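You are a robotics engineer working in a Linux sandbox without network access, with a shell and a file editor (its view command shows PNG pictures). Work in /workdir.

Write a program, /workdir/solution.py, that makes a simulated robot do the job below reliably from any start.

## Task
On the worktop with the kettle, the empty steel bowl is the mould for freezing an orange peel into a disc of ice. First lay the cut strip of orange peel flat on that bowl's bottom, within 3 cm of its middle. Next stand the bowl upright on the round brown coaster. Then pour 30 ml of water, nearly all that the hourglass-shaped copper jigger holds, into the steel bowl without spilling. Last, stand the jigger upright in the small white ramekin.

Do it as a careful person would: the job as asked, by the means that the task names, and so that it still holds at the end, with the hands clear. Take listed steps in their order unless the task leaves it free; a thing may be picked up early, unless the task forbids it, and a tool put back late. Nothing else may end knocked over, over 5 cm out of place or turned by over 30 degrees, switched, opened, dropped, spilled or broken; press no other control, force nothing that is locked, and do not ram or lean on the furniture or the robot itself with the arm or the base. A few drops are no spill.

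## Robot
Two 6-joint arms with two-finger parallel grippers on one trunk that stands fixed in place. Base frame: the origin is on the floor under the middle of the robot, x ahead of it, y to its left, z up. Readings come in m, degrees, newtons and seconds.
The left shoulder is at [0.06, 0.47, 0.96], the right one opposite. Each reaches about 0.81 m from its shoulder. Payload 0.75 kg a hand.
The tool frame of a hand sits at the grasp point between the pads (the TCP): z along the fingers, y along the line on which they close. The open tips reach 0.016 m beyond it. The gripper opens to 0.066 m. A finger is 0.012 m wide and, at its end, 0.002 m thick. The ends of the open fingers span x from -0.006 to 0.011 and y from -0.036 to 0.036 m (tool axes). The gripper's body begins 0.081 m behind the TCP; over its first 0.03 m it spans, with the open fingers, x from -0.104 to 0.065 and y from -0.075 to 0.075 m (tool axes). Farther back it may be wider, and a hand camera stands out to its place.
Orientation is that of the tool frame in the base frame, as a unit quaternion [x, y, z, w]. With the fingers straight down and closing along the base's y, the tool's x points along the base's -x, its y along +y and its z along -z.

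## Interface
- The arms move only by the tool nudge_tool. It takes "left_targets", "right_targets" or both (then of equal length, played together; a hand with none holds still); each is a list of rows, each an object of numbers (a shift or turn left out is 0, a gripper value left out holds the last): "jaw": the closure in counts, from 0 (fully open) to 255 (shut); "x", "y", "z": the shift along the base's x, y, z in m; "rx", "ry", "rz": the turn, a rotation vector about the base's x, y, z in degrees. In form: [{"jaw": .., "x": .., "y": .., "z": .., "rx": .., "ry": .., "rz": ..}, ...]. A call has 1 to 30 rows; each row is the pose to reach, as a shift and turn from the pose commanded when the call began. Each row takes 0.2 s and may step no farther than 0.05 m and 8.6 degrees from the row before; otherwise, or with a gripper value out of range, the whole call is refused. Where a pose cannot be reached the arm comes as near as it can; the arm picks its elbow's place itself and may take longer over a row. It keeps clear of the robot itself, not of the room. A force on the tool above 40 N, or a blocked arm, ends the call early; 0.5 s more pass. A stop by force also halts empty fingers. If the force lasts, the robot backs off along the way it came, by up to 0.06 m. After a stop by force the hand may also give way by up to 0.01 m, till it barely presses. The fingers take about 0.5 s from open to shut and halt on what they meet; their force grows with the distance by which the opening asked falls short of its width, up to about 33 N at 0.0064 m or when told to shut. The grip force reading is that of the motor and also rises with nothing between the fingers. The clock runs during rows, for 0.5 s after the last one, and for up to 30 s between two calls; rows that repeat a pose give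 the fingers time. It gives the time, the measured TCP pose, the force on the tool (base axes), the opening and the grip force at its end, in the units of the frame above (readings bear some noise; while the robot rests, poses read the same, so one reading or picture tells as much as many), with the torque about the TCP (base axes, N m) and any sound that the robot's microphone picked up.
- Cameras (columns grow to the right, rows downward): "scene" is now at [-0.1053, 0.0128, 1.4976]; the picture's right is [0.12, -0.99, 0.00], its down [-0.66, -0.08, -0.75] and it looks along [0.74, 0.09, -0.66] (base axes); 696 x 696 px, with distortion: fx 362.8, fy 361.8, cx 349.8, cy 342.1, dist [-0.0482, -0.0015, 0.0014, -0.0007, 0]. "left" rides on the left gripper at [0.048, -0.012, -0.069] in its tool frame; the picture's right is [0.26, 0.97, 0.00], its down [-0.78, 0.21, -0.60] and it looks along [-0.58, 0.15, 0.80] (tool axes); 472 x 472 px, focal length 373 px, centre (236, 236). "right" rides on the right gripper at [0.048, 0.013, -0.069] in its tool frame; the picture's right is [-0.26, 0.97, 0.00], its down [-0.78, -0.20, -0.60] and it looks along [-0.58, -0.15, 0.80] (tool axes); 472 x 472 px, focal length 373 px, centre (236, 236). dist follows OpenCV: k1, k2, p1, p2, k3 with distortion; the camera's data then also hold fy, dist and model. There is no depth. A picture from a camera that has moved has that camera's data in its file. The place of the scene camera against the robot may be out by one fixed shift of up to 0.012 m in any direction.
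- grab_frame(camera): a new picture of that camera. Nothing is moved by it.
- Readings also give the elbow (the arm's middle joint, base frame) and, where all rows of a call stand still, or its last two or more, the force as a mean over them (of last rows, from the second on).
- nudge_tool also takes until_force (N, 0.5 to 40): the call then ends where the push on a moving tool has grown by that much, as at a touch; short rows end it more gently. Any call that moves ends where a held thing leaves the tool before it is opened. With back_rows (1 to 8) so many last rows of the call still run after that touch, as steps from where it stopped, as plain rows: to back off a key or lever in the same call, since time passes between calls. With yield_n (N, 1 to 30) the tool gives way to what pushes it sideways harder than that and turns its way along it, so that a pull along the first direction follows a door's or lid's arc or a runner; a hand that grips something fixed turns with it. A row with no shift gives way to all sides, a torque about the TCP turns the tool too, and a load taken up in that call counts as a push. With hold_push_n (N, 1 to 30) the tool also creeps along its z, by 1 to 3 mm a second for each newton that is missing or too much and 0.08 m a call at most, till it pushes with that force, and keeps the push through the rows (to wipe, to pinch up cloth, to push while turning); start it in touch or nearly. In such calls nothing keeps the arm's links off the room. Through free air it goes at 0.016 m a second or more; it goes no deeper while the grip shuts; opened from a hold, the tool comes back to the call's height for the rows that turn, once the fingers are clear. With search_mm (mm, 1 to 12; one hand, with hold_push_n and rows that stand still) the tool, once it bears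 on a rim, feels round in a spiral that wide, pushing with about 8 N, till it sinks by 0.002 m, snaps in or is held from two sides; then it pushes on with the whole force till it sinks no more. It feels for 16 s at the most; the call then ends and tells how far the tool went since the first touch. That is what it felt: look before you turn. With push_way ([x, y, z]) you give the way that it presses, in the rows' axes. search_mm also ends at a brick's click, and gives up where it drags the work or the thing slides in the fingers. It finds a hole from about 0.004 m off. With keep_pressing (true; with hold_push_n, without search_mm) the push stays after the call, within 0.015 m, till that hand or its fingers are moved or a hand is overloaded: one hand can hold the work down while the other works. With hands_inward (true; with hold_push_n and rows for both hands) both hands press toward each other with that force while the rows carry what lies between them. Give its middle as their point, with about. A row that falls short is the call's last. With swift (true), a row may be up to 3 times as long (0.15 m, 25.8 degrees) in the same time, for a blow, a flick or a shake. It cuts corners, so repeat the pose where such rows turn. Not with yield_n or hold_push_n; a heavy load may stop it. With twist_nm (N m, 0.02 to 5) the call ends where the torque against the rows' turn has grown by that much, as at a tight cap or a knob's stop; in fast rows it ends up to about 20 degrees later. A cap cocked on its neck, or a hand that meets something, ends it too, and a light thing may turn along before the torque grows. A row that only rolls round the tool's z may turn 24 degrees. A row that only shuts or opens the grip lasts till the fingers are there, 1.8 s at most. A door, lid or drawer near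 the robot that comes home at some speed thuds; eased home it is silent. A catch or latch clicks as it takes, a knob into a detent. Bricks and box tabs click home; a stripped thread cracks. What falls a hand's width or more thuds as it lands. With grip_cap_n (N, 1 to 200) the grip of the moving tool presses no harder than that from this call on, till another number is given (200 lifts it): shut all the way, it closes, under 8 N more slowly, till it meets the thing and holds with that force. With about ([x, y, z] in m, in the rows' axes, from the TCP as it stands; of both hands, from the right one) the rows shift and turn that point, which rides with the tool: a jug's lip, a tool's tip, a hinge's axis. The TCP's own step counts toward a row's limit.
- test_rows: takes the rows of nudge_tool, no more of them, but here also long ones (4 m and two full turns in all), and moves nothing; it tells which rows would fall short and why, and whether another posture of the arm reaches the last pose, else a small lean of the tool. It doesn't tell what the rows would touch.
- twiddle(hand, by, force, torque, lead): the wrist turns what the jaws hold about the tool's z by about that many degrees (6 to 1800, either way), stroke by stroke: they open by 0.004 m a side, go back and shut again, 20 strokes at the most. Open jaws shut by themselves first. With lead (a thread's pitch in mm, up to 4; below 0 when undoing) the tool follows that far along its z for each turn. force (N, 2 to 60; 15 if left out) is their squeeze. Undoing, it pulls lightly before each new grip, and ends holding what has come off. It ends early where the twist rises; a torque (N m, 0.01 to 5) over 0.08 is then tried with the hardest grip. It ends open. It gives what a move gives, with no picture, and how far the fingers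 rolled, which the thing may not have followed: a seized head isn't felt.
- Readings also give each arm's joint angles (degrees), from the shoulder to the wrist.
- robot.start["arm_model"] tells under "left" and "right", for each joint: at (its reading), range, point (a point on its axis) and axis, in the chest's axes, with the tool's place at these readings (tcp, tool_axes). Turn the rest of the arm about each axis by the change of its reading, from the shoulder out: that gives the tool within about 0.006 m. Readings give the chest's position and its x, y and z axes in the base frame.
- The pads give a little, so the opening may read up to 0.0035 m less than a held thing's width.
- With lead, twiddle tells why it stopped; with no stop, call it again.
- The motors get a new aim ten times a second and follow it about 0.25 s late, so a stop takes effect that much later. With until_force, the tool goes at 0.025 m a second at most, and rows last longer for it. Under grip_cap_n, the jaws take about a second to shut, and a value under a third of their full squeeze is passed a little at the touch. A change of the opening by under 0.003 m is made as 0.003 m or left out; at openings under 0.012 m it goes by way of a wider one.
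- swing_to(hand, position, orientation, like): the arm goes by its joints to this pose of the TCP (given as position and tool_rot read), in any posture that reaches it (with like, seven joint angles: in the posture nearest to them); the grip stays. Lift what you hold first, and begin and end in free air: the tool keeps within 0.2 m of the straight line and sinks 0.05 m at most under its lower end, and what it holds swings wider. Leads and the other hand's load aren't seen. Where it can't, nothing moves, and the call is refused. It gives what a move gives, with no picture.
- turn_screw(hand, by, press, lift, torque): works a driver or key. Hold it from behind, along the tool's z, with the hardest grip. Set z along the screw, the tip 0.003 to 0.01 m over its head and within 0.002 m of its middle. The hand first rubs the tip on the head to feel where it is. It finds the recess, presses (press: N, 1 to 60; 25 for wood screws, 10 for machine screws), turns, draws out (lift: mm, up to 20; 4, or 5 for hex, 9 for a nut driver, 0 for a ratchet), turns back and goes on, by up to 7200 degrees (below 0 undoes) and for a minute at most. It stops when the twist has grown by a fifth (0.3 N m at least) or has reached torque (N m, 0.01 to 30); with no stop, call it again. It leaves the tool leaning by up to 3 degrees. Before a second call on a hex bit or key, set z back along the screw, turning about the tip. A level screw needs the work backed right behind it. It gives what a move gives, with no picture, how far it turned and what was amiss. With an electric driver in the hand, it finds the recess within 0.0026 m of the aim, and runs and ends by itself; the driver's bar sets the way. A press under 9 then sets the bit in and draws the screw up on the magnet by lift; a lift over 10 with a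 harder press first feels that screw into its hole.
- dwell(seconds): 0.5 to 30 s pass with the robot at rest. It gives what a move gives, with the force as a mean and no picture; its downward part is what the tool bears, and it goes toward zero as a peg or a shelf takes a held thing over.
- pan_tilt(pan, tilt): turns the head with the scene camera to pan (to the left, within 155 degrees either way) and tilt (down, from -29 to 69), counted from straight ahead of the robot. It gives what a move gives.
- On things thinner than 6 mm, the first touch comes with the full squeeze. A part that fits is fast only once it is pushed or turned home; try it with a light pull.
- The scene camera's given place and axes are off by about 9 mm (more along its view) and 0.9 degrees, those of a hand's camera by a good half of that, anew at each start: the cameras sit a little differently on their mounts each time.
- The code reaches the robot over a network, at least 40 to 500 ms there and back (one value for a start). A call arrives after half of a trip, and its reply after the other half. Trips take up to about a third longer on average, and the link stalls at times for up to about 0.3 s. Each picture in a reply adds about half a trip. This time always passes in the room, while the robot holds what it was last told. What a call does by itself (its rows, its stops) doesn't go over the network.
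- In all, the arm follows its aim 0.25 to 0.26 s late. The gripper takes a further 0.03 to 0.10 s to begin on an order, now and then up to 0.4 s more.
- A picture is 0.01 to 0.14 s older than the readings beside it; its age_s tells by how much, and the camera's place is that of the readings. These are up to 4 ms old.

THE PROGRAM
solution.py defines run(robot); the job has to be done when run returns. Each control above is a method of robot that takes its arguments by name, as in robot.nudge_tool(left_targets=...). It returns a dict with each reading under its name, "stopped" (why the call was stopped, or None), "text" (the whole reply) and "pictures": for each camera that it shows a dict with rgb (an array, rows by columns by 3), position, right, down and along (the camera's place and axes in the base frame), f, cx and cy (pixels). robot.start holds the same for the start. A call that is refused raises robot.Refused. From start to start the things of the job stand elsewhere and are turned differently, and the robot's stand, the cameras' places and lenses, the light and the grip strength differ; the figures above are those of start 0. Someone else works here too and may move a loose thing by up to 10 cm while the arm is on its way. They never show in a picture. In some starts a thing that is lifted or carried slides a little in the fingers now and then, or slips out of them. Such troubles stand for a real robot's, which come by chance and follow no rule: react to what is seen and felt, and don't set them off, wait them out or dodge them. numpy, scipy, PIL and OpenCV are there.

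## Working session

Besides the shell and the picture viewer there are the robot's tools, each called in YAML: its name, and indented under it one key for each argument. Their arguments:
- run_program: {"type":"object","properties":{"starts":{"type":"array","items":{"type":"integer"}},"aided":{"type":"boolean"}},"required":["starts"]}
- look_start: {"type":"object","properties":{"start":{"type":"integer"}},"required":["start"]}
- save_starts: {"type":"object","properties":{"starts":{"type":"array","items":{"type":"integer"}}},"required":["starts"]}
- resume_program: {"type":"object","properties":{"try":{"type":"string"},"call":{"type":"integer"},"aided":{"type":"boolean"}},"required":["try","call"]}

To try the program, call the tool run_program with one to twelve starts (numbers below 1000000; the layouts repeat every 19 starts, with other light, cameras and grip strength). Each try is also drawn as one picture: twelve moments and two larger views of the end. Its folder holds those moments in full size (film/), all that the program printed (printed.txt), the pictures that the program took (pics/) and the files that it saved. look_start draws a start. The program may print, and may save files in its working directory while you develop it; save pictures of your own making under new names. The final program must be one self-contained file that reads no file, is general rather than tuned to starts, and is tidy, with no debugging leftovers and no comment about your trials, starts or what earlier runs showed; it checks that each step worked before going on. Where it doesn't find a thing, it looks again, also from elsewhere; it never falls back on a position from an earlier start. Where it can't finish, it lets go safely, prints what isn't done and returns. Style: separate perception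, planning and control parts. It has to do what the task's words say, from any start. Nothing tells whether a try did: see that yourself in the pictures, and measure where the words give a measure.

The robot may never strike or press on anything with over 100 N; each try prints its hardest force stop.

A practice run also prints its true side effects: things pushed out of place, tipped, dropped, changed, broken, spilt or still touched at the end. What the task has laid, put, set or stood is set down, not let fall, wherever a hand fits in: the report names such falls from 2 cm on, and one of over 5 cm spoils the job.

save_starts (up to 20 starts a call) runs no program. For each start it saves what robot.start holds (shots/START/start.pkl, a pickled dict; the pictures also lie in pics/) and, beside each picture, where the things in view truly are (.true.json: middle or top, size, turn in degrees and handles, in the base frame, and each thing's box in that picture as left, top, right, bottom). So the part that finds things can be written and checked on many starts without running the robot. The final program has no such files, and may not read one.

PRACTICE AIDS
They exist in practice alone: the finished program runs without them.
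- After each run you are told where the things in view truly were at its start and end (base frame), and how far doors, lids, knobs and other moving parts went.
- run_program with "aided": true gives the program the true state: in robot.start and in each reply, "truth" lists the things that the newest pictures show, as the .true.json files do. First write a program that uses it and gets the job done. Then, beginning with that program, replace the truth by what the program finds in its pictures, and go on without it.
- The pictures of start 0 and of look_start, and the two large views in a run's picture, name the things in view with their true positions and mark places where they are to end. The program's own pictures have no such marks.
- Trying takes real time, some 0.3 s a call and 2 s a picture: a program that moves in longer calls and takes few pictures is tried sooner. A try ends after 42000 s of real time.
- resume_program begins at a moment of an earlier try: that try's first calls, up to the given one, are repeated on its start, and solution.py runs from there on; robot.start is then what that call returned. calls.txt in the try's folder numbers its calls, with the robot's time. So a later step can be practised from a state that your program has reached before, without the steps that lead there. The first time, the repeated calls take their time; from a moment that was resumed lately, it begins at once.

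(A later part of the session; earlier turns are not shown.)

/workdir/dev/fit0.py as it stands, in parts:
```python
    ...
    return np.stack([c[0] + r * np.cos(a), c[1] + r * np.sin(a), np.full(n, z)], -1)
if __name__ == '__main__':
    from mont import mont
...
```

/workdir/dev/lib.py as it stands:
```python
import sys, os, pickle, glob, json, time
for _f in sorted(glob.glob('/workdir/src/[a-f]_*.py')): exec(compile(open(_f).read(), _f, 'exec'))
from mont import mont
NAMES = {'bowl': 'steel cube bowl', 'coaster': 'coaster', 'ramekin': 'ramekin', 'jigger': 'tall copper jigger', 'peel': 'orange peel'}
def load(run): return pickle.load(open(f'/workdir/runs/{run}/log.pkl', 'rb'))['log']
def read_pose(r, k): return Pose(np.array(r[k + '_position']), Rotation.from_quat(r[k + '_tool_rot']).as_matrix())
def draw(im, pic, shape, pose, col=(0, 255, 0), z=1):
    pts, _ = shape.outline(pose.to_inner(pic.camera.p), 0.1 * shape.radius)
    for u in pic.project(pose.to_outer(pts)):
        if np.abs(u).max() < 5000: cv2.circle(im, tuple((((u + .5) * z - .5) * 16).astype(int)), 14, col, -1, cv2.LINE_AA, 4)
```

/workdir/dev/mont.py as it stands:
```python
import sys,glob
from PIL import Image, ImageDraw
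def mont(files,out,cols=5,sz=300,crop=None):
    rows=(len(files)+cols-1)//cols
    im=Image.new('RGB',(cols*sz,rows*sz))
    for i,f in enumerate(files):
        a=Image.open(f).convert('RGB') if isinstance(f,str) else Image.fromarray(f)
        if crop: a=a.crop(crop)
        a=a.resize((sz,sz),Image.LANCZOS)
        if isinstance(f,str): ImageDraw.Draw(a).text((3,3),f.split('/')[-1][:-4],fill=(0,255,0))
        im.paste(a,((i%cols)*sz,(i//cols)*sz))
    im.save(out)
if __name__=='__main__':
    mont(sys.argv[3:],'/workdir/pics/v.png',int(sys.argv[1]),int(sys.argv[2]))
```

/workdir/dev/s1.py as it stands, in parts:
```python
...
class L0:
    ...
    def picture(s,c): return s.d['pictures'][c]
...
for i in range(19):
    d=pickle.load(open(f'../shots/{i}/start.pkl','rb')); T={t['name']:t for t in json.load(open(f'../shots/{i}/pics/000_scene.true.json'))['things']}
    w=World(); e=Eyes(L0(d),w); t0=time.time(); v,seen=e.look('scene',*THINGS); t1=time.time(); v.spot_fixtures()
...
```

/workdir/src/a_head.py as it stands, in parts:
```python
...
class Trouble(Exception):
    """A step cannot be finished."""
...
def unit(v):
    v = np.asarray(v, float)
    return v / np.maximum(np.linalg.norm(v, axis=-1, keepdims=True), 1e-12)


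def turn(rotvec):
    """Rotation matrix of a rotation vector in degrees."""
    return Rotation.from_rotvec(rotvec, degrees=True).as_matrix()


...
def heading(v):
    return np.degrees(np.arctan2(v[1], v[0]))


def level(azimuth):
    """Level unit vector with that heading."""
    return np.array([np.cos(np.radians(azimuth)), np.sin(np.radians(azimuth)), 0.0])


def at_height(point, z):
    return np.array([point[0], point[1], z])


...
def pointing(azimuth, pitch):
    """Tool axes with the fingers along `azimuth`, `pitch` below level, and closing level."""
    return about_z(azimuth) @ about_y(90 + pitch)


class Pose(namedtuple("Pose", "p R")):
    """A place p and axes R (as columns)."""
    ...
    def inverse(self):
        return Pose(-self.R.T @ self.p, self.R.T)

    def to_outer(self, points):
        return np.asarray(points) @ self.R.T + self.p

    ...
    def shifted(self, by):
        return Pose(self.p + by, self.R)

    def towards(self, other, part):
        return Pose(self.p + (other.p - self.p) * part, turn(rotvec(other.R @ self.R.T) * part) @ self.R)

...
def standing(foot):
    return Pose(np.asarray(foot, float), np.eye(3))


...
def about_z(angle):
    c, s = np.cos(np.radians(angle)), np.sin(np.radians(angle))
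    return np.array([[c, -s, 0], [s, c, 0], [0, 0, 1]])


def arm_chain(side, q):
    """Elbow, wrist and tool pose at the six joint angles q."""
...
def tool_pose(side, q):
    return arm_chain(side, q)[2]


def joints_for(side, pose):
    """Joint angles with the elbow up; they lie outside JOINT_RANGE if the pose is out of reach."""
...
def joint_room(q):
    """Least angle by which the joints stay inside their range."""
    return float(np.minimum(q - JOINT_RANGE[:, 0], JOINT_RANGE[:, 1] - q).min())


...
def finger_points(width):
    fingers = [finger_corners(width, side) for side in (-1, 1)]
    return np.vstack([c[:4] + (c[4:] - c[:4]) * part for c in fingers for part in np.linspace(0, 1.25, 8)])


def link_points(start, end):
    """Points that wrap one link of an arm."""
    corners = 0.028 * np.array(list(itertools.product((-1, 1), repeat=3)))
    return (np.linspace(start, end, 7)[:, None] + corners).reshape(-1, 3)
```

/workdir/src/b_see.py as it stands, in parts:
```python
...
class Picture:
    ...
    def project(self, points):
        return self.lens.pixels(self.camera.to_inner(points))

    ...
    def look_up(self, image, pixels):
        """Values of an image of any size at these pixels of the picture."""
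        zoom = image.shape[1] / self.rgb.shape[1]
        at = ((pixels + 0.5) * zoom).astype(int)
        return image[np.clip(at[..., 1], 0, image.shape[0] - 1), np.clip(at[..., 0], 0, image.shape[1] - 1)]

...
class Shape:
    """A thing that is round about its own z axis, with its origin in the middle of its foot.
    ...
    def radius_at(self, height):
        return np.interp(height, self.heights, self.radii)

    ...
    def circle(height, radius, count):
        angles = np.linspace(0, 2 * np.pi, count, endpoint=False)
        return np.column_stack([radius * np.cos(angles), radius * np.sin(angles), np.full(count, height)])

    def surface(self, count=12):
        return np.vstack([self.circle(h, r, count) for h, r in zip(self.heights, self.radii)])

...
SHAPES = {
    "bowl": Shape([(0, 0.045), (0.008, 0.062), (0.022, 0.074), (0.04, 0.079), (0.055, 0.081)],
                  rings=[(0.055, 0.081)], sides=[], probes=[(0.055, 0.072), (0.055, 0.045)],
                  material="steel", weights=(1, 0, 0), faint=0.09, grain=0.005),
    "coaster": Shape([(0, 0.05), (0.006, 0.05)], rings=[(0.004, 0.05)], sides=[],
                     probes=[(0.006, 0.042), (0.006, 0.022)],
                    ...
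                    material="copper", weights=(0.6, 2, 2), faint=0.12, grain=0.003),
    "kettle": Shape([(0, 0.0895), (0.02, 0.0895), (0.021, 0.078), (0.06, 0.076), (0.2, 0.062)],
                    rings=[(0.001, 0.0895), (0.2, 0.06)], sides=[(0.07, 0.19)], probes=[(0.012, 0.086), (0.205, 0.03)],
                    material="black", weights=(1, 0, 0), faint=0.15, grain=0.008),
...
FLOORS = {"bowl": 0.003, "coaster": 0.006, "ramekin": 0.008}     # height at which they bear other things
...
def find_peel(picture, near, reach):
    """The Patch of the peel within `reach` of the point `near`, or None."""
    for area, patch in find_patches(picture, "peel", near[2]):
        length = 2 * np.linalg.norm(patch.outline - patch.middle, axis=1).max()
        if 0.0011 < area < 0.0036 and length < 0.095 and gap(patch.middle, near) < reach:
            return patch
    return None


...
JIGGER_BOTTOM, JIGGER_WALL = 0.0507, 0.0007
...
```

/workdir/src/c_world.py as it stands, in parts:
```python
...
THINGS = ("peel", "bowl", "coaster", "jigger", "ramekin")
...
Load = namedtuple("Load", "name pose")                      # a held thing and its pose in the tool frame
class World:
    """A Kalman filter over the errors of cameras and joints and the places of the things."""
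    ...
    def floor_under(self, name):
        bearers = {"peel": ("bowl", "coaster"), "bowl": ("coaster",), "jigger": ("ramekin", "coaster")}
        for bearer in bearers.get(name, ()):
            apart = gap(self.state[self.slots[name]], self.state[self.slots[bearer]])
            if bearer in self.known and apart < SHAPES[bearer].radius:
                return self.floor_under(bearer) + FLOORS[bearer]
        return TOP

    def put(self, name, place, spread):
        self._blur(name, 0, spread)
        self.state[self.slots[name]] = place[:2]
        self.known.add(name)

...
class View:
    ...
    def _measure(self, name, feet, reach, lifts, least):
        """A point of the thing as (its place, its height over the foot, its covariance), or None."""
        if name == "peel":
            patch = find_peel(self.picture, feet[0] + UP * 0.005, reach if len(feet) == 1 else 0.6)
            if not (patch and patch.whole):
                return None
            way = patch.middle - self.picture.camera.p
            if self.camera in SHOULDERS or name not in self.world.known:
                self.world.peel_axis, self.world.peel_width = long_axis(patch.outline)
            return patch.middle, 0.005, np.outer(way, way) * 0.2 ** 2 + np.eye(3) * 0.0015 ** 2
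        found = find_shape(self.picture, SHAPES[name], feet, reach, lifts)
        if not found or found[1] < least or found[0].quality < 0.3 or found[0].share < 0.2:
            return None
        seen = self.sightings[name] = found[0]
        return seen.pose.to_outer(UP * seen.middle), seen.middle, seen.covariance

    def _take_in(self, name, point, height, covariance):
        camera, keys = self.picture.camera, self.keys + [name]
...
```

View /workdir/pics/v.png

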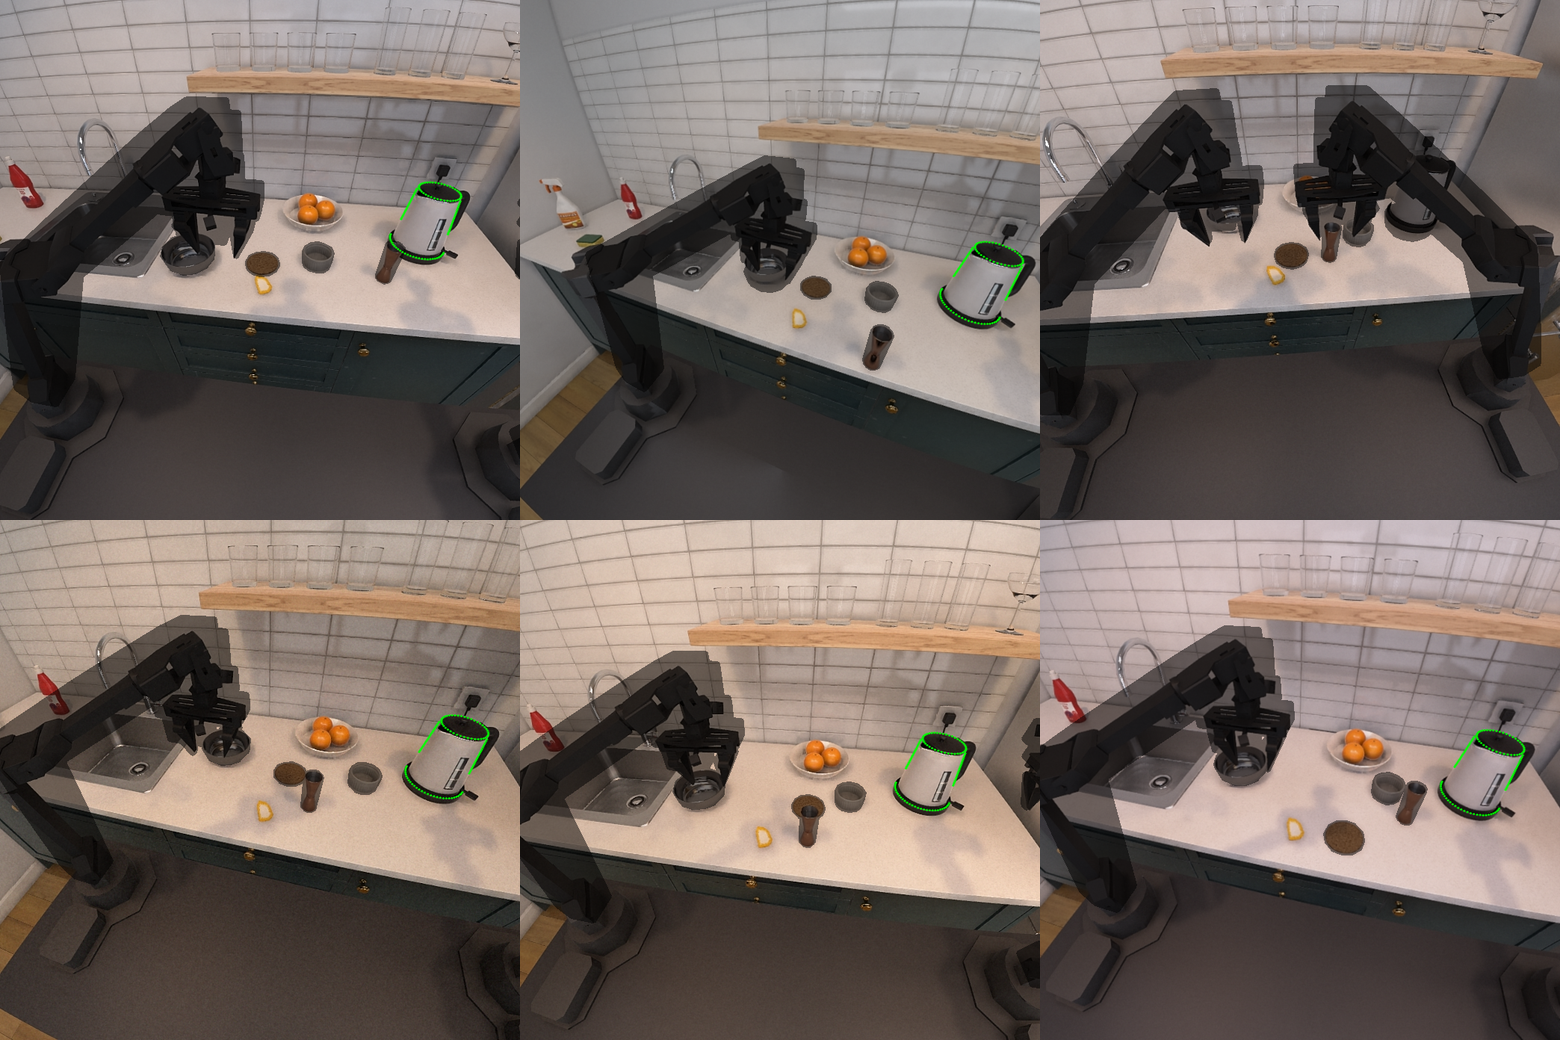

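```bash
cd /workdir && python3 - <<'E'
p='src/b_see.py'; s=open(p).read()
s=s.replace("rings=[(0.001, 0.0895), (0.2, 0.06)]","rings=[(0.001, 0.0895), (0.215, 0.06)]").replace("(0.2, 0.062)],","(0.215, 0.06)],").replace("(0.205, 0.03)]","(0.218, 0.03)]")
s=s.replace('''        if 0.0011 < area < 0.0036 and length < 0.095 and gap(patch.middle, near) < reach:
            return patch
''','''        around = picture.project(patch.middle + 1.3 * (patch.outline - patch.middle))
        on_fruit = picture.look_up(picture.materials["fruit"], around).mean() > 0.15
        if 0.0011 < area < 0.0036 and length < 0.095 and gap(patch.middle, near) < reach and not on_fruit:
            return patch
''')
open(p,'w').write(s)
p='src/c_world.py'; s=open(p).read()
s=s.replace('''        seen = self.sightings[name] = found[0]
''','''        seen = self.sightings[name] = found[0]
        if any(gap(seen.pose.p, foot) < radius for foot, radius, _ in self.world.fixtures.values()):
            return None
''')
open(p,'w').write(s)
E
cat > src/d_plan.py <<'E'
# ======================================================================================================
# Planning
# ======================================================================================================

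JIGGER = SHAPES["jigger"]
MARGIN = 0.025          # clearance that is sought between a hand and other things
PEEL_OPENING, BOWL_OPENING, JIGGER_OPENING = 0.064, 0.04, 0.052
JIGGER_GRIP = 0.056     # height at which the jigger is gripped, just over its waist

Plan = namedtuple("Plan", "cost poses")


def water_in_jigger(height, tilt=0.0):
    """Millilitres in the jigger when the water meets its lowest wall `height` over the foot."""
    step = 0.0002
    heights = np.arange(JIGGER_BOTTOM + step / 2, JIGGER.height, step)
    radii = JIGGER.radius_at(heights) - JIGGER_WALL
    shore = (heights - height) / np.tan(np.radians(max(tilt, 1e-3))) + JIGGER.radius_at(height) - JIGGER_WALL
    shore = np.clip(shore / radii, -1, 1)
    return 1e6 * step * float((radii ** 2 * (np.arccos(shore) - shore * np.sqrt(1 - shore ** 2))).sum())


def tilt_to_keep(millilitres):
    """Tilt at which the jigger pours out all but so much."""
    tilts = np.arange(85.0, 20.0, -0.5)
    return float(np.interp(millilitres, [water_in_jigger(JIGGER.height, tilt) + 1e-6 * (90 - tilt)
                                         for tilt in tilts], tilts))


def load_points(load):
    if load is None:
        return np.zeros((0, 3))
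    if load.name == "peel":
        return load.pose.to_outer(Shape.circle(0, 0.032, 12))
    return load.pose.to_outer(SHAPES[load.name].surface(16))


def hold_for(tool, foot):
    """Pose in the tool frame of a thing that stands upright at `foot`."""
    return tool.inverse() @ standing(foot)


def facing(hold):
    """The same hold of a round thing, with its x axis turned the way that the fingers point."""
    return Pose(hold.p, hold.R @ about_z(heading(hold.R[2])))


class Planner:
    """Chooses poses and paths for one arm, clear of what the World holds."""

    def __init__(self, world, side):
        self.world, self.side = world, side

    def bearing(self, point):
        return heading(point - SHOULDERS[self.side])

    def _obstacles(self, skip):
        things = [(self.world.foot(name), SHAPES[name].radius, SHAPES[name].height)
                  for name in self.world.known if name not in skip and name in ("bowl", "jigger", "ramekin")]
        rows = [(*foot[:2], radius, foot[2] + height) for foot, radius, height in
                things + list(self.world.fixtures.values())]
        return np.array(rows).reshape(-1, 4)

    def _gauge(self, width, load, skip, floor):
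        """A function that gives the clearance of the arm at some joint angles."""
        hand = np.vstack(GRIPPER_PARTS + [finger_points(width), load_points(load)])
        x, y, radius, top = self._obstacles(skip).T

        def clearance(q):
            elbow, wrist, tool = arm_chain(self.side, q)
            points = np.vstack([tool.to_outer(hand), link_points(elbow, wrist)])
            beside = np.hypot(points[:, :1] - x, points[:, 1:2] - y) - radius
            above = points[:, 2:] - top
            apart = np.where((beside > 0) & (above > 0), np.hypot(beside, above), np.maximum(beside, above))
            return min(apart.min(initial=1), points[:, 2].min() - floor)

        return clearance

    def _best(self, options, now, width, load=None, skip=(), extra=None):
        """The cheapest of the options (cost, poses) that is in reach and clear, or None."""
        clearance, best = self._gauge(width, load, skip, TOP - MARGIN), None
        for cost, poses in sorted(options, key=lambda option: option[0]):
            if best and cost >= best.cost:
                break
            joints = np.array([joints_for(self.side, pose) for pose in poses])
            room = joint_room(joints)
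            if room < 0 or np.abs(np.diff(joints, axis=0)).max(initial=0) > 60:
                continue
            cost += 0.3 * max(0, 10 - room) + 0.012 * np.abs(joints[0] - now).sum()
            if best and cost >= best.cost:
                continue
            clear = min(clearance(q) for q in joints)
            cost += 300 * max(0, MARGIN - clear) + (extra(poses) if extra else 0)
            if clear > 0.002 and cost < (best.cost if best else 1e3):
                best = Plan(cost, poses)
        return best

    # ---- paths ----

    def straight(self, start, goal):
        """Joint angles along the straight line from the joint angles `start` to the pose `goal`."""
        first = tool_pose(self.side, start)
        distance, angle = first.apart(goal)
        parts = np.linspace(0, 1, int(max(distance / 0.012, angle / 4)) + 2)
        return np.array([start] + [joints_for(self.side, first.towards(goal, part)) for part in parts[1:]])

    def swept(self, start, goal):
        end = joints_for(self.side, goal)
        return np.linspace(start, end, int(np.abs(end - start).max() / 2.5) + 2)

    def _ways(self, start, goal, level_only):
        """Candidate paths as lists of legs, the lowest and shortest first."""
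        first = tool_pose(self.side, start)
        low, aside = max(first.p[2], goal.p[2]), np.cross(UP, unit(goal.p - first.p))
        stations = [[]]
        for rise in (0, 0.03, 0.06, 0.1, 0.15):
            ends = [Pose(at_height(pose.p, low + rise), pose.R) for pose in (first, goal)]
            stations += [ends, ends[:1], ends[1:]]
            stations += [[ends[0], ends[0].towards(ends[1], 0.5).shifted(aside * by), ends[1]]
                         for by in (0.05, -0.05, 0.11, -0.11)]
        for vias, kind in itertools.product(stations, (self.straight,) if level_only else (self.straight, self.swept)):
            legs, q = [], start
            for pose in vias + [goal]:
                legs.append(kind(q, pose))
                q = legs[-1][-1]
            yield legs

    def route(self, start, goal, width, load, skip=()):
        """Legs of joint angles that lead to `goal` clear of all things; a load stays level."""
        clearance = self._gauge(width, load, skip, TOP)
        ends = [start, joints_for(self.side, goal)]
        tight = [(tool_pose(self.side, q).p, clearance(q)) for q in ends]
        least_room = min(0, joint_room(np.array(ends))) - 2
        best, best_spare = None, -0.012
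        for legs in self._ways(start, goal, load is not None):
            path = np.vstack(legs)
            if joint_room(path) < least_room or np.abs(np.diff(path, axis=0)).max() > 20:
                continue
            spare = 1
            for q in path:
                here = tool_pose(self.side, q).p
                need = min([MARGIN] + [clear + 0.3 * np.linalg.norm(here - end) for end, clear in tight])
                spare = min(spare, clearance(q) - need)
                if spare <= best_spare:
                    break
            if spare > best_spare:
                best, best_spare = legs, spare
            if spare > -0.003:
                break
        if best is None:
            raise Trouble("there is no clear way for the %s arm" % self.side)
        return best

    # ---- poses ----

    def rest(self):
        return Pose(SHOULDERS[self.side] * [0, 1.06, 0] + [0.28, 0, TOP + 0.25], pointing(0, 88))

    def view_of(self, point, distance, pitch, mount, now):
        """A pose from which the hand's camera sees `point`, with the fingers about `pitch` below level."""
        target = mount.to_outer(unit([0, -0.15, 1]) * distance)
        options = []
        for more, swing, far in itertools.product((0, -10, -20, -30, 10), (0, 25, -25, 50, -50), (1, 1.25, 0.8)):
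            R = pointing(self.bearing(point) + swing, pitch + more)
            pose = Pose(point - R @ (mount.p + (target - mount.p) * far), R)
            if pose.p[2] < TOP + 0.24:
                options.append((abs(more) / 5 + abs(swing) / 25 + 10 * abs(far - 1), [pose]))
        return self._best(options, now, OPEN)

    def peel_pick(self, now):
        """Poses over and at the peel, leaning no more than its way into the bowl needs."""
        foot, options = self.world.foot("peel"), []
        for lean, turned, flip in itertools.product((0, 10, -10, 20, -20, 30, -30), (0, 10, -10, 20, -20), (0, 180)):
            R = pointing(self.world.peel_axis + turned + flip, 90 + lean)
            grasp = Pose(foot - TIP * R[:, 2] + UP * 0.006 * abs(np.sin(np.radians(lean))), R)
            options.append((abs(lean) / 4 + abs(turned) / 3, [grasp.shifted(UP * 0.065), grasp]))
        onward = {}

        def laying(poses):
            key = round(poses[1].R[2, 0], 2)
            if key not in onward:
                onward[key] = self.peel_lay(Load("peel", hold_for(poses[1], foot)), now)
            return onward[key].cost if onward[key] else 500

        in_bowl = self.world.floor_under("peel") > TOP and gap(foot, self.world.foot("bowl")) < SHAPES["bowl"].radius
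        return self._best(options, now, PEEL_OPENING, None, ("bowl",) if in_bowl else (), laying)

    def peel_lay(self, load, now):
        """Poses over the bowl and with the peel on its bottom."""
        bottom = self.world.foot("bowl") + UP * FLOORS["bowl"]
        outward, options = level(self.bearing(bottom)), []
        for yaw, short, tip in itertools.product(range(0, 360, 15), (0, 0.008), (0, 10, 20)):
            peel = Pose(bottom - short * outward, turn(-tip * np.cross(UP, outward)) @ about_z(yaw))
            lay = peel.shifted(UP * 0.03 * np.sin(np.radians(tip))) @ load.pose.inverse()
            options.append((300 * short + tip, [lay.shifted(UP * 0.078), lay]))

        def rim_cost(poses):
            body = poses[1].to_outer(np.vstack(GRIPPER_PARTS)) - bottom
            near_rim = np.abs(np.hypot(body[:, 0], body[:, 1]) - SHAPES["bowl"].radius) < 0.022
            spare = body[near_rim, 2].min(initial=1) - SHAPES["bowl"].height + FLOORS["bowl"]
            return 1e3 if spare < 0.003 else 400 * max(0, 0.015 - spare)

        return self._best(options, now, PEEL_OPENING, load, ("bowl",), rim_cost)

    def bowl_pick(self, now):
        """Poses over and at the bowl's rim, at a place from which it can be stood on the coaster."""
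        foot, options = self.world.foot("bowl"), []
        for swing, lean, flip in itertools.product(range(-100, 101, 20), (6, 14, 22, 30), (90, -90)):
            inward = level(self.bearing(foot) + swing)
            R = turn(-lean * np.cross(UP, inward)) @ pointing(heading(inward) + flip, 90)
            grasp = Pose(foot - 0.0785 * inward + UP * 0.047, R)
            options.append((abs(swing) / 25 + (lean - 6) / 3, [grasp.shifted(-0.055 * R[:, 2]), grasp]))
        onward = {}

        def standing_cost(poses):
            key = round(poses[1].R[2, 1], 2)
            if key not in onward:
                load = Load("bowl", hold_for(poses[1], foot))
                onward[key] = self.bowl_stand(load, joints_for(self.side, poses[1]))
            return onward[key].cost if onward[key] else 1e3

        return self._best(options, now, BOWL_OPENING, None, ("bowl",), standing_cost)

    def bowl_stand(self, load, now):
        """Poses over the coaster, with the bowl on it, and clear of its rim again."""
        foot = self.world.foot("coaster") + UP * FLOORS["coaster"]
        for x, y, radius, _ in self._obstacles(("bowl",)):
            spare = gap(foot, (x, y)) - radius - SHAPES["bowl"].radius
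            foot = foot + unit(foot - [x, y, foot[2]]) * np.clip(0.018 - spare, 0, 0.006)
        options = []
        for yaw in range(0, 360, 10):
            stand = Pose(foot, about_z(yaw)) @ load.pose.inverse()
            options.append((0, [stand.shifted(UP * 0.03), stand, stand.shifted(-0.05 * stand.R[:, 2])]))
        return self._best(options, now, BOWL_OPENING, load, ("bowl",))

    def jigger_pick(self, now, tilt):
        """Poses before and at the jigger, for a hold that allows pouring (unless tilt is None) and standing it."""
        foot, options = self.world.foot("jigger"), []
        for swing, pitch in itertools.product(range(-72, 73, 8), (32, 38, 26)):
            R = pointing(self.bearing(foot) + swing, pitch)
            grasp = Pose(foot + UP * JIGGER_GRIP + 0.002 * level(self.bearing(foot) + swing), R)
            options.append((abs(swing) / 25 + abs(pitch - 33) / 3,
                            [grasp.shifted(-0.075 * R[:, 2]), grasp.shifted(-0.035 * R[:, 2]), grasp]))
        onward = {}

        def later_cost(poses):
            q = joints_for(self.side, poses[-1])
            key = (round(poses[-1].R[2, 2], 2), q[3] > 0)
            if key not in onward:
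                load = Load("jigger", hold_for(poses[-1], foot))
                plans = [self.jigger_stand(load, q)] + ([self.pour(load, q, tilt)] if tilt else [])
                onward[key] = sum(plan.cost if plan else 1e3 for plan in plans)
            return onward[key]

        in_ramekin = self.world.floor_under("jigger") > TOP + FLOORS["coaster"]
        return self._best(options, now, JIGGER_OPENING, None, ("jigger", "ramekin")[:1 + in_ramekin], later_cost)

    def pour(self, load, now, tilt):
        """Poses from upright over the bowl's rim to `tilt`, at even steps of the tilt."""
        bowl = self.world.foot("bowl")
        brim, grip = bowl + UP * SHAPES["bowl"].height, facing(load.pose).inverse()
        options = []
        for swing, way, short, higher in itertools.product(range(-72, 73, 8), (1, -1), (0, 0.025), (0, 0.02)):
            azimuth = self.bearing(bowl) + swing
            back = unit(0.03 * level(azimuth + 90 * way) - short * level(azimuth)) * (0.025 + 0.5 * short)
            poses = []
            for angle in np.linspace(0, tilt, 7):
                R = about_z(azimuth) @ turn([way * angle, 0, 0])
                lip = brim + back + UP * (higher + np.interp(angle, (0, 20, 40, 60, 75), (0.145, 0.125, 0.085, 0.055, 0.04)))
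                poses.append(Pose(lip - R @ [0, -way * JIGGER.radius, JIGGER.height], R) @ grip)
            options.append((abs(swing) / 40 + 120 * short + 150 * higher, poses))
        return self._best(options, now, 0.024, load, ("jigger",), lambda poses: 0)

    def jigger_stand(self, load, now, foot=None):
        """Poses before the ramekin, over it, with the jigger in it (or at `foot`), and drawn back from it."""
        foot = self.world.foot("ramekin") + UP * FLOORS["ramekin"] if foot is None else foot
        grip, options = facing(load.pose).inverse(), []
        for swing in range(-72, 73, 8):
            ahead = level(self.bearing(foot) + swing)
            stand = Pose(foot, about_z(heading(ahead))) @ grip
            options.append((abs(swing) / 25, [stand.shifted(UP * 0.06 - 0.07 * ahead), stand.shifted(UP * 0.06), stand,
                                              stand.shifted(UP * 0.012 - 0.075 * stand.R[:, 2])]))
        return self._best(options, now, JIGGER_OPENING, None, ("jigger", "ramekin"))


E
cat > dev/p1.py <<'E'
from lib import *
np.set_printoptions(suppress=True,linewidth=200,precision=0)
print([round(water_in_jigger(h),1) for h in (.098,.103,.108,.115)],[(t,round(water_in_jigger(JIGGER.height,t),1)) for t in (40,60,66,70,73.5,76,79.5)],tilt_to_keep(5))
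def world(i):
    T={t['name']:t for t in json.load(open(f'../shots/{i}/pics/000_scene.true.json'))['things']}; w=World()
    for n in THINGS: w.put(n,np.array(T[NAMES[n]]['centre']),.01)
    K={2:(.632,-.498),7:(.582,-.448),13:(.632,-.398)}; k=np.array(T['kettle']['centre'][:2] if 'kettle' in T else K[i])+[-.011,.03]
    w.fixtures={'kettle':(at_height(k,TOP),.11,.25),'fruit':(at_height(k+[.136,.353],TOP),.115,.09)}; w.peel_axis=22
    return w
def plan_all(w,verbose=True):
    L,R=Planner(w,'left'),Planner(w,'right'); out=[]; t0=time.time()
    def go(P,q,plan,tag,width,load,skip=(),at=-1):
        if plan is None: raise Trouble(' '.join(out)+' NO '+tag)
        try: legs=P.route(q,plan.poses[0],width,load,skip)
        except Trouble: raise Trouble(' '.join(out)+' NOROUTE '+tag)
        zmax=max(tool_pose(P.side,x).p[2] for x in np.vstack(legs)); q=joints_for(P.side,plan.poses[at])
        out.append('%s %.0f/%d/%.2f %s'%(tag,plan.cost,len(legs),zmax,q[3:].round().astype(int)) if verbose else '%s %.0f'%(tag,plan.cost)); return q
    q=joints_for('left',L.rest()); p=L.peel_pick(q); q=go(L,q,p,'pp',.064,None,at=0)
    load=Load('peel',hold_for(p.poses[1],w.foot('peel'))); p=L.peel_lay(load,q); q=go(L,q,p,'pl',.04,load,at=0)
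    p=L.bowl_pick(q); q=go(L,q,p,'bp',.04,None); load=Load('bowl',hold_for(p.poses[1],w.foot('bowl'))); q=joints_for('left',p.poses[1].shifted(UP*.035)); w.known.discard('bowl')
    p=L.bowl_stand(load,q); q=go(L,q,p,'bs',.003,load); w.put('bowl',(p.poses[1]@load.pose).p,.01); L.route(q,L.rest(),.04,None)
    q=joints_for('right',R.rest()); p=R.jigger_pick(q,76)
    if p is None: R=L; q=joints_for('left',R.rest()); p=R.jigger_pick(q,76); out.append('LEFT')
    q=go(R,q,p,'jp',.052,None); load=Load('jigger',hold_for(p.poses[-1],w.foot('jigger'))); q=joints_for(R.side,p.poses[-1].shifted(UP*.03)); w.known.discard('jigger')
    p=R.pour(load,q,76); go(R,q,p,'po',.024,load); q=joints_for(R.side,p.poses[0])
    p=R.jigger_stand(load,q); q=go(R,q,p,'js',.024,load); w.put('jigger',w.foot('ramekin'),.01); R.route(q,R.rest(),.052,None)
    return ' '.join(out)+' %.1fs'%(time.time()-t0)
if __name__=='__main__':
  for i in range(19):
    try: print(i,plan_all(world(i)))
    except Trouble as e: print(i,'FAIL',e)
E
cd dev && python3 p1.py
```

```text
[29.7, 35.0, 40.7, 49.7] [(40, 36.0), (60, 20.1), (66, 13.4), (70, 8.6), (73.5, 4.8), (76, 2.5), (79.5, 0.3)] 73.31697474131731
0 pp 5/1/1.16 [  0  98 -69] pl 1/3/1.01 [  0  89 -70] bp 2/1/1.01 [  0  65 -90] bs 1/1/0.99 [  0  87 -91] jp 22/1/1.16 [  88   30 -108] po 14/3/1.07 [ 85  52 -13] js 4/1/1.07 [ 61  35 -77] 1.0s
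1 pp 4/1/1.16 [  0  82 -64] pl 1/3/1.01 [  0  95 -64] bp 2/1/1.01 [  0  68 -90] bs 1/1/0.99 [  0  82 -90] LEFT jp 19/1/1.16 [-58  30  75] po 11/1/1.07 [-91  71  38] js 2/1/1.07 [-17  33  21] 1.5s
2 pp 18/1/1.16 [30 89 92] pl 4/3/1.01 [ 11  71 158] bp 6/1/1.01 [ 0 74 90] bs 2/1/0.99 [ 1 77 84] jp 20/1/1.16 [  74   47 -106] po 12/3/1.07 [ 89  73 -35] js 2/1/1.07 [ 70  36 -90] 1.4s
3 pp 4/1/1.16 [  0  82 -74] pl 1/3/1.01 [  0  97 -69] bp 2/1/1.01 [  0  69 -90] bs 1/1/0.99 [  1  86 -95] jp 20/1/1.16 [-75  29  92] po 12/3/1.07 [-86  62  17] js 3/1/1.07 [-68  35  87] 1.0s
4 pp 4/1/1.16 [  0  82 -74] pl 1/3/1.01 [  0  84 -80] bp 4/1/1.01 [  0  63 -90] bs 3/1/0.99 [ -3  92 -60] jp 21/1/1.16 [-61  38  85] po 11/3/1.07 [-88  69  28] js 2/1/1.07 [-44  29  56] 1.2s
5 pp 4/1/1.16 [  0  82 -74] pl 1/3/1.01 [  0  89 -66] bp 2/1/1.01 [  0  65 -90] bs 1/1/0.99 [ -1  81 -84] jp 20/1/1.16 [-69  28  89] po 11/3/1.07 [-91  71  41] js 1/1/1.07 [-42  30  54] 1.1s
6 pp 7/1/1.16 [  0  90 -65] pl 1/3/1.01 [  0  83 -63] bp 3/1/1.01 [  0  63 -90] bs 2/1/0.99 [  0  93 -94] jp 20/1/1.16 [ 81  29 -99] po 13/3/1.07 [ 84  63 -13] js 3/1/1.07 [ 52  26 -63] 1.0s
7 pp 11/2/1.22 [  0  86 -77] pl 1/3/1.01 [  0  82 -78] bp 3/1/1.01 [  0  62 -90] bs 2/1/0.99 [  0  92 -88] jp 21/1/1.16 [ 72  25 -90] po 13/1/1.07 [ 89  70 -31] js 3/1/1.07 [ 47  28 -61] 1.3s
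8 pp 4/1/1.16 [  0  82 -74] pl 1/3/1.01 [  0  91 -78] bp 5/1/1.01 [  0  66 -90] bs 4/1/0.99 [  0  90 -93] jp 21/1/1.16 [-85  29 105] po 12/3/1.07 [-89  62  25] js 3/1/1.07 [-64  55  93] 1.1s
9 pp 4/1/1.16 [  0  79 -69] pl 2/3/1.01 [  0 100 -71] bp 5/1/1.01 [  0  69 -90] bs 3/4/0.99 [ -1  85 -79] jp 21/1/1.16 [-84  29 103] po 13/3/1.07 [-84  63  13] js 4/1/1.07 [-68  35  87] 1.0s
10 pp 4/1/1.16 [  0  86 -60] pl 1/3/1.01 [  0  98 -62] bp 2/1/1.01 [  0  69 -90] bs 1/1/0.99 [  0  82 -91] jp 21/1/1.16 [-83  29 102] po 13/3/1.07 [-89  52  21] js 2/1/1.07 [-50  27  60] 1.0s
11 pp 4/1/1.16 [  0  85 -69] pl 1/3/1.01 [  0  98 -69] bp 3/1/1.01 [  0  69 -90] bs 1/1/0.99 [  0  93 -94] jp 20/1/1.16 [-75  29  92] po 12/3/1.07 [-84  63  13] js 4/1/1.07 [-69  36  89] 0.9s
12 pp 4/1/1.16 [  0  85 -69] pl 0/3/1.01 [  0  89 -69] bp 2/1/1.01 [  0  65 -90] bs 1/1/0.99 [  0  80 -86] jp 22/1/1.16 [-102   22  117] po 13/3/1.07 [-94  53  28] js 3/1/1.07 [-61  35  78] 1.1s
13 pp 4/1/1.16 [  0  85 -69] pl 0/3/1.01 [  0  87 -74] bp 2/1/1.01 [  0  64 -90] bs 1/1/0.99 [  0  86 -90] jp 19/1/1.16 [-54  21  66] po 11/3/1.07 [-89  70  34] js 1/1/1.07 [-22  26  27] 1.1s
14 pp 4/1/1.16 [  0  91 -73] pl 1/3/1.01 [  0  84 -69] bp 3/1/1.01 [  0  63 -90] bs 2/1/0.99 [  0  88 -90] jp 21/1/1.16 [ 60  55 -95] po 11/3/1.13 [ 82  88 -30] js 2/1/1.07 [ 45  40 -61] 1.2s
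15 pp 4/1/1.16 [  0  90 -65] pl 0/3/1.01 [  0  94 -68] bp 3/1/1.01 [  0  67 -90] bs 1/1/0.99 [  0  94 -87] jp 21/1/1.16 [ 67  28 -87] po 12/3/1.07 [-95  40  25] js 2/1/1.07 [ 0 24  0] 1.0s
16 pp 4/1/1.16 [  0  82 -74] pl 1/3/1.01 [  0  82 -68] bp 2/1/1.01 [  0  63 -90] bs 1/1/0.99 [ -1  79 -84] jp 21/1/1.16 [ 75  31 -99] po 12/3/1.07 [ 90  70 -37] js 1/3/1.07 [ 42  30 -53] 1.1s
17 pp 4/1/1.16 [  0  86 -77] pl 1/3/1.01 [  0  80 -77] bp 3/1/1.01 [  0  63 -90] bs 2/1/0.99 [ -1  93 -85] jp 20/1/1.16 [-90  30 111] po 12/3/1.07 [-95  64  37] js 2/1/1.07 [-70  36  90] 1.1s
18 pp 4/1/1.16 [  0  85 -69] pl 1/3/1.01 [  0  80 -74] bp 2/1/1.01 [  0  62 -90] bs 2/1/0.99 [  0  83 -94] jp 21/1/1.16 [-70  29  91] po 12/3/1.07 [ 98  40 -29] js 3/1/1.07 [-42  30  53] 1.0s
```

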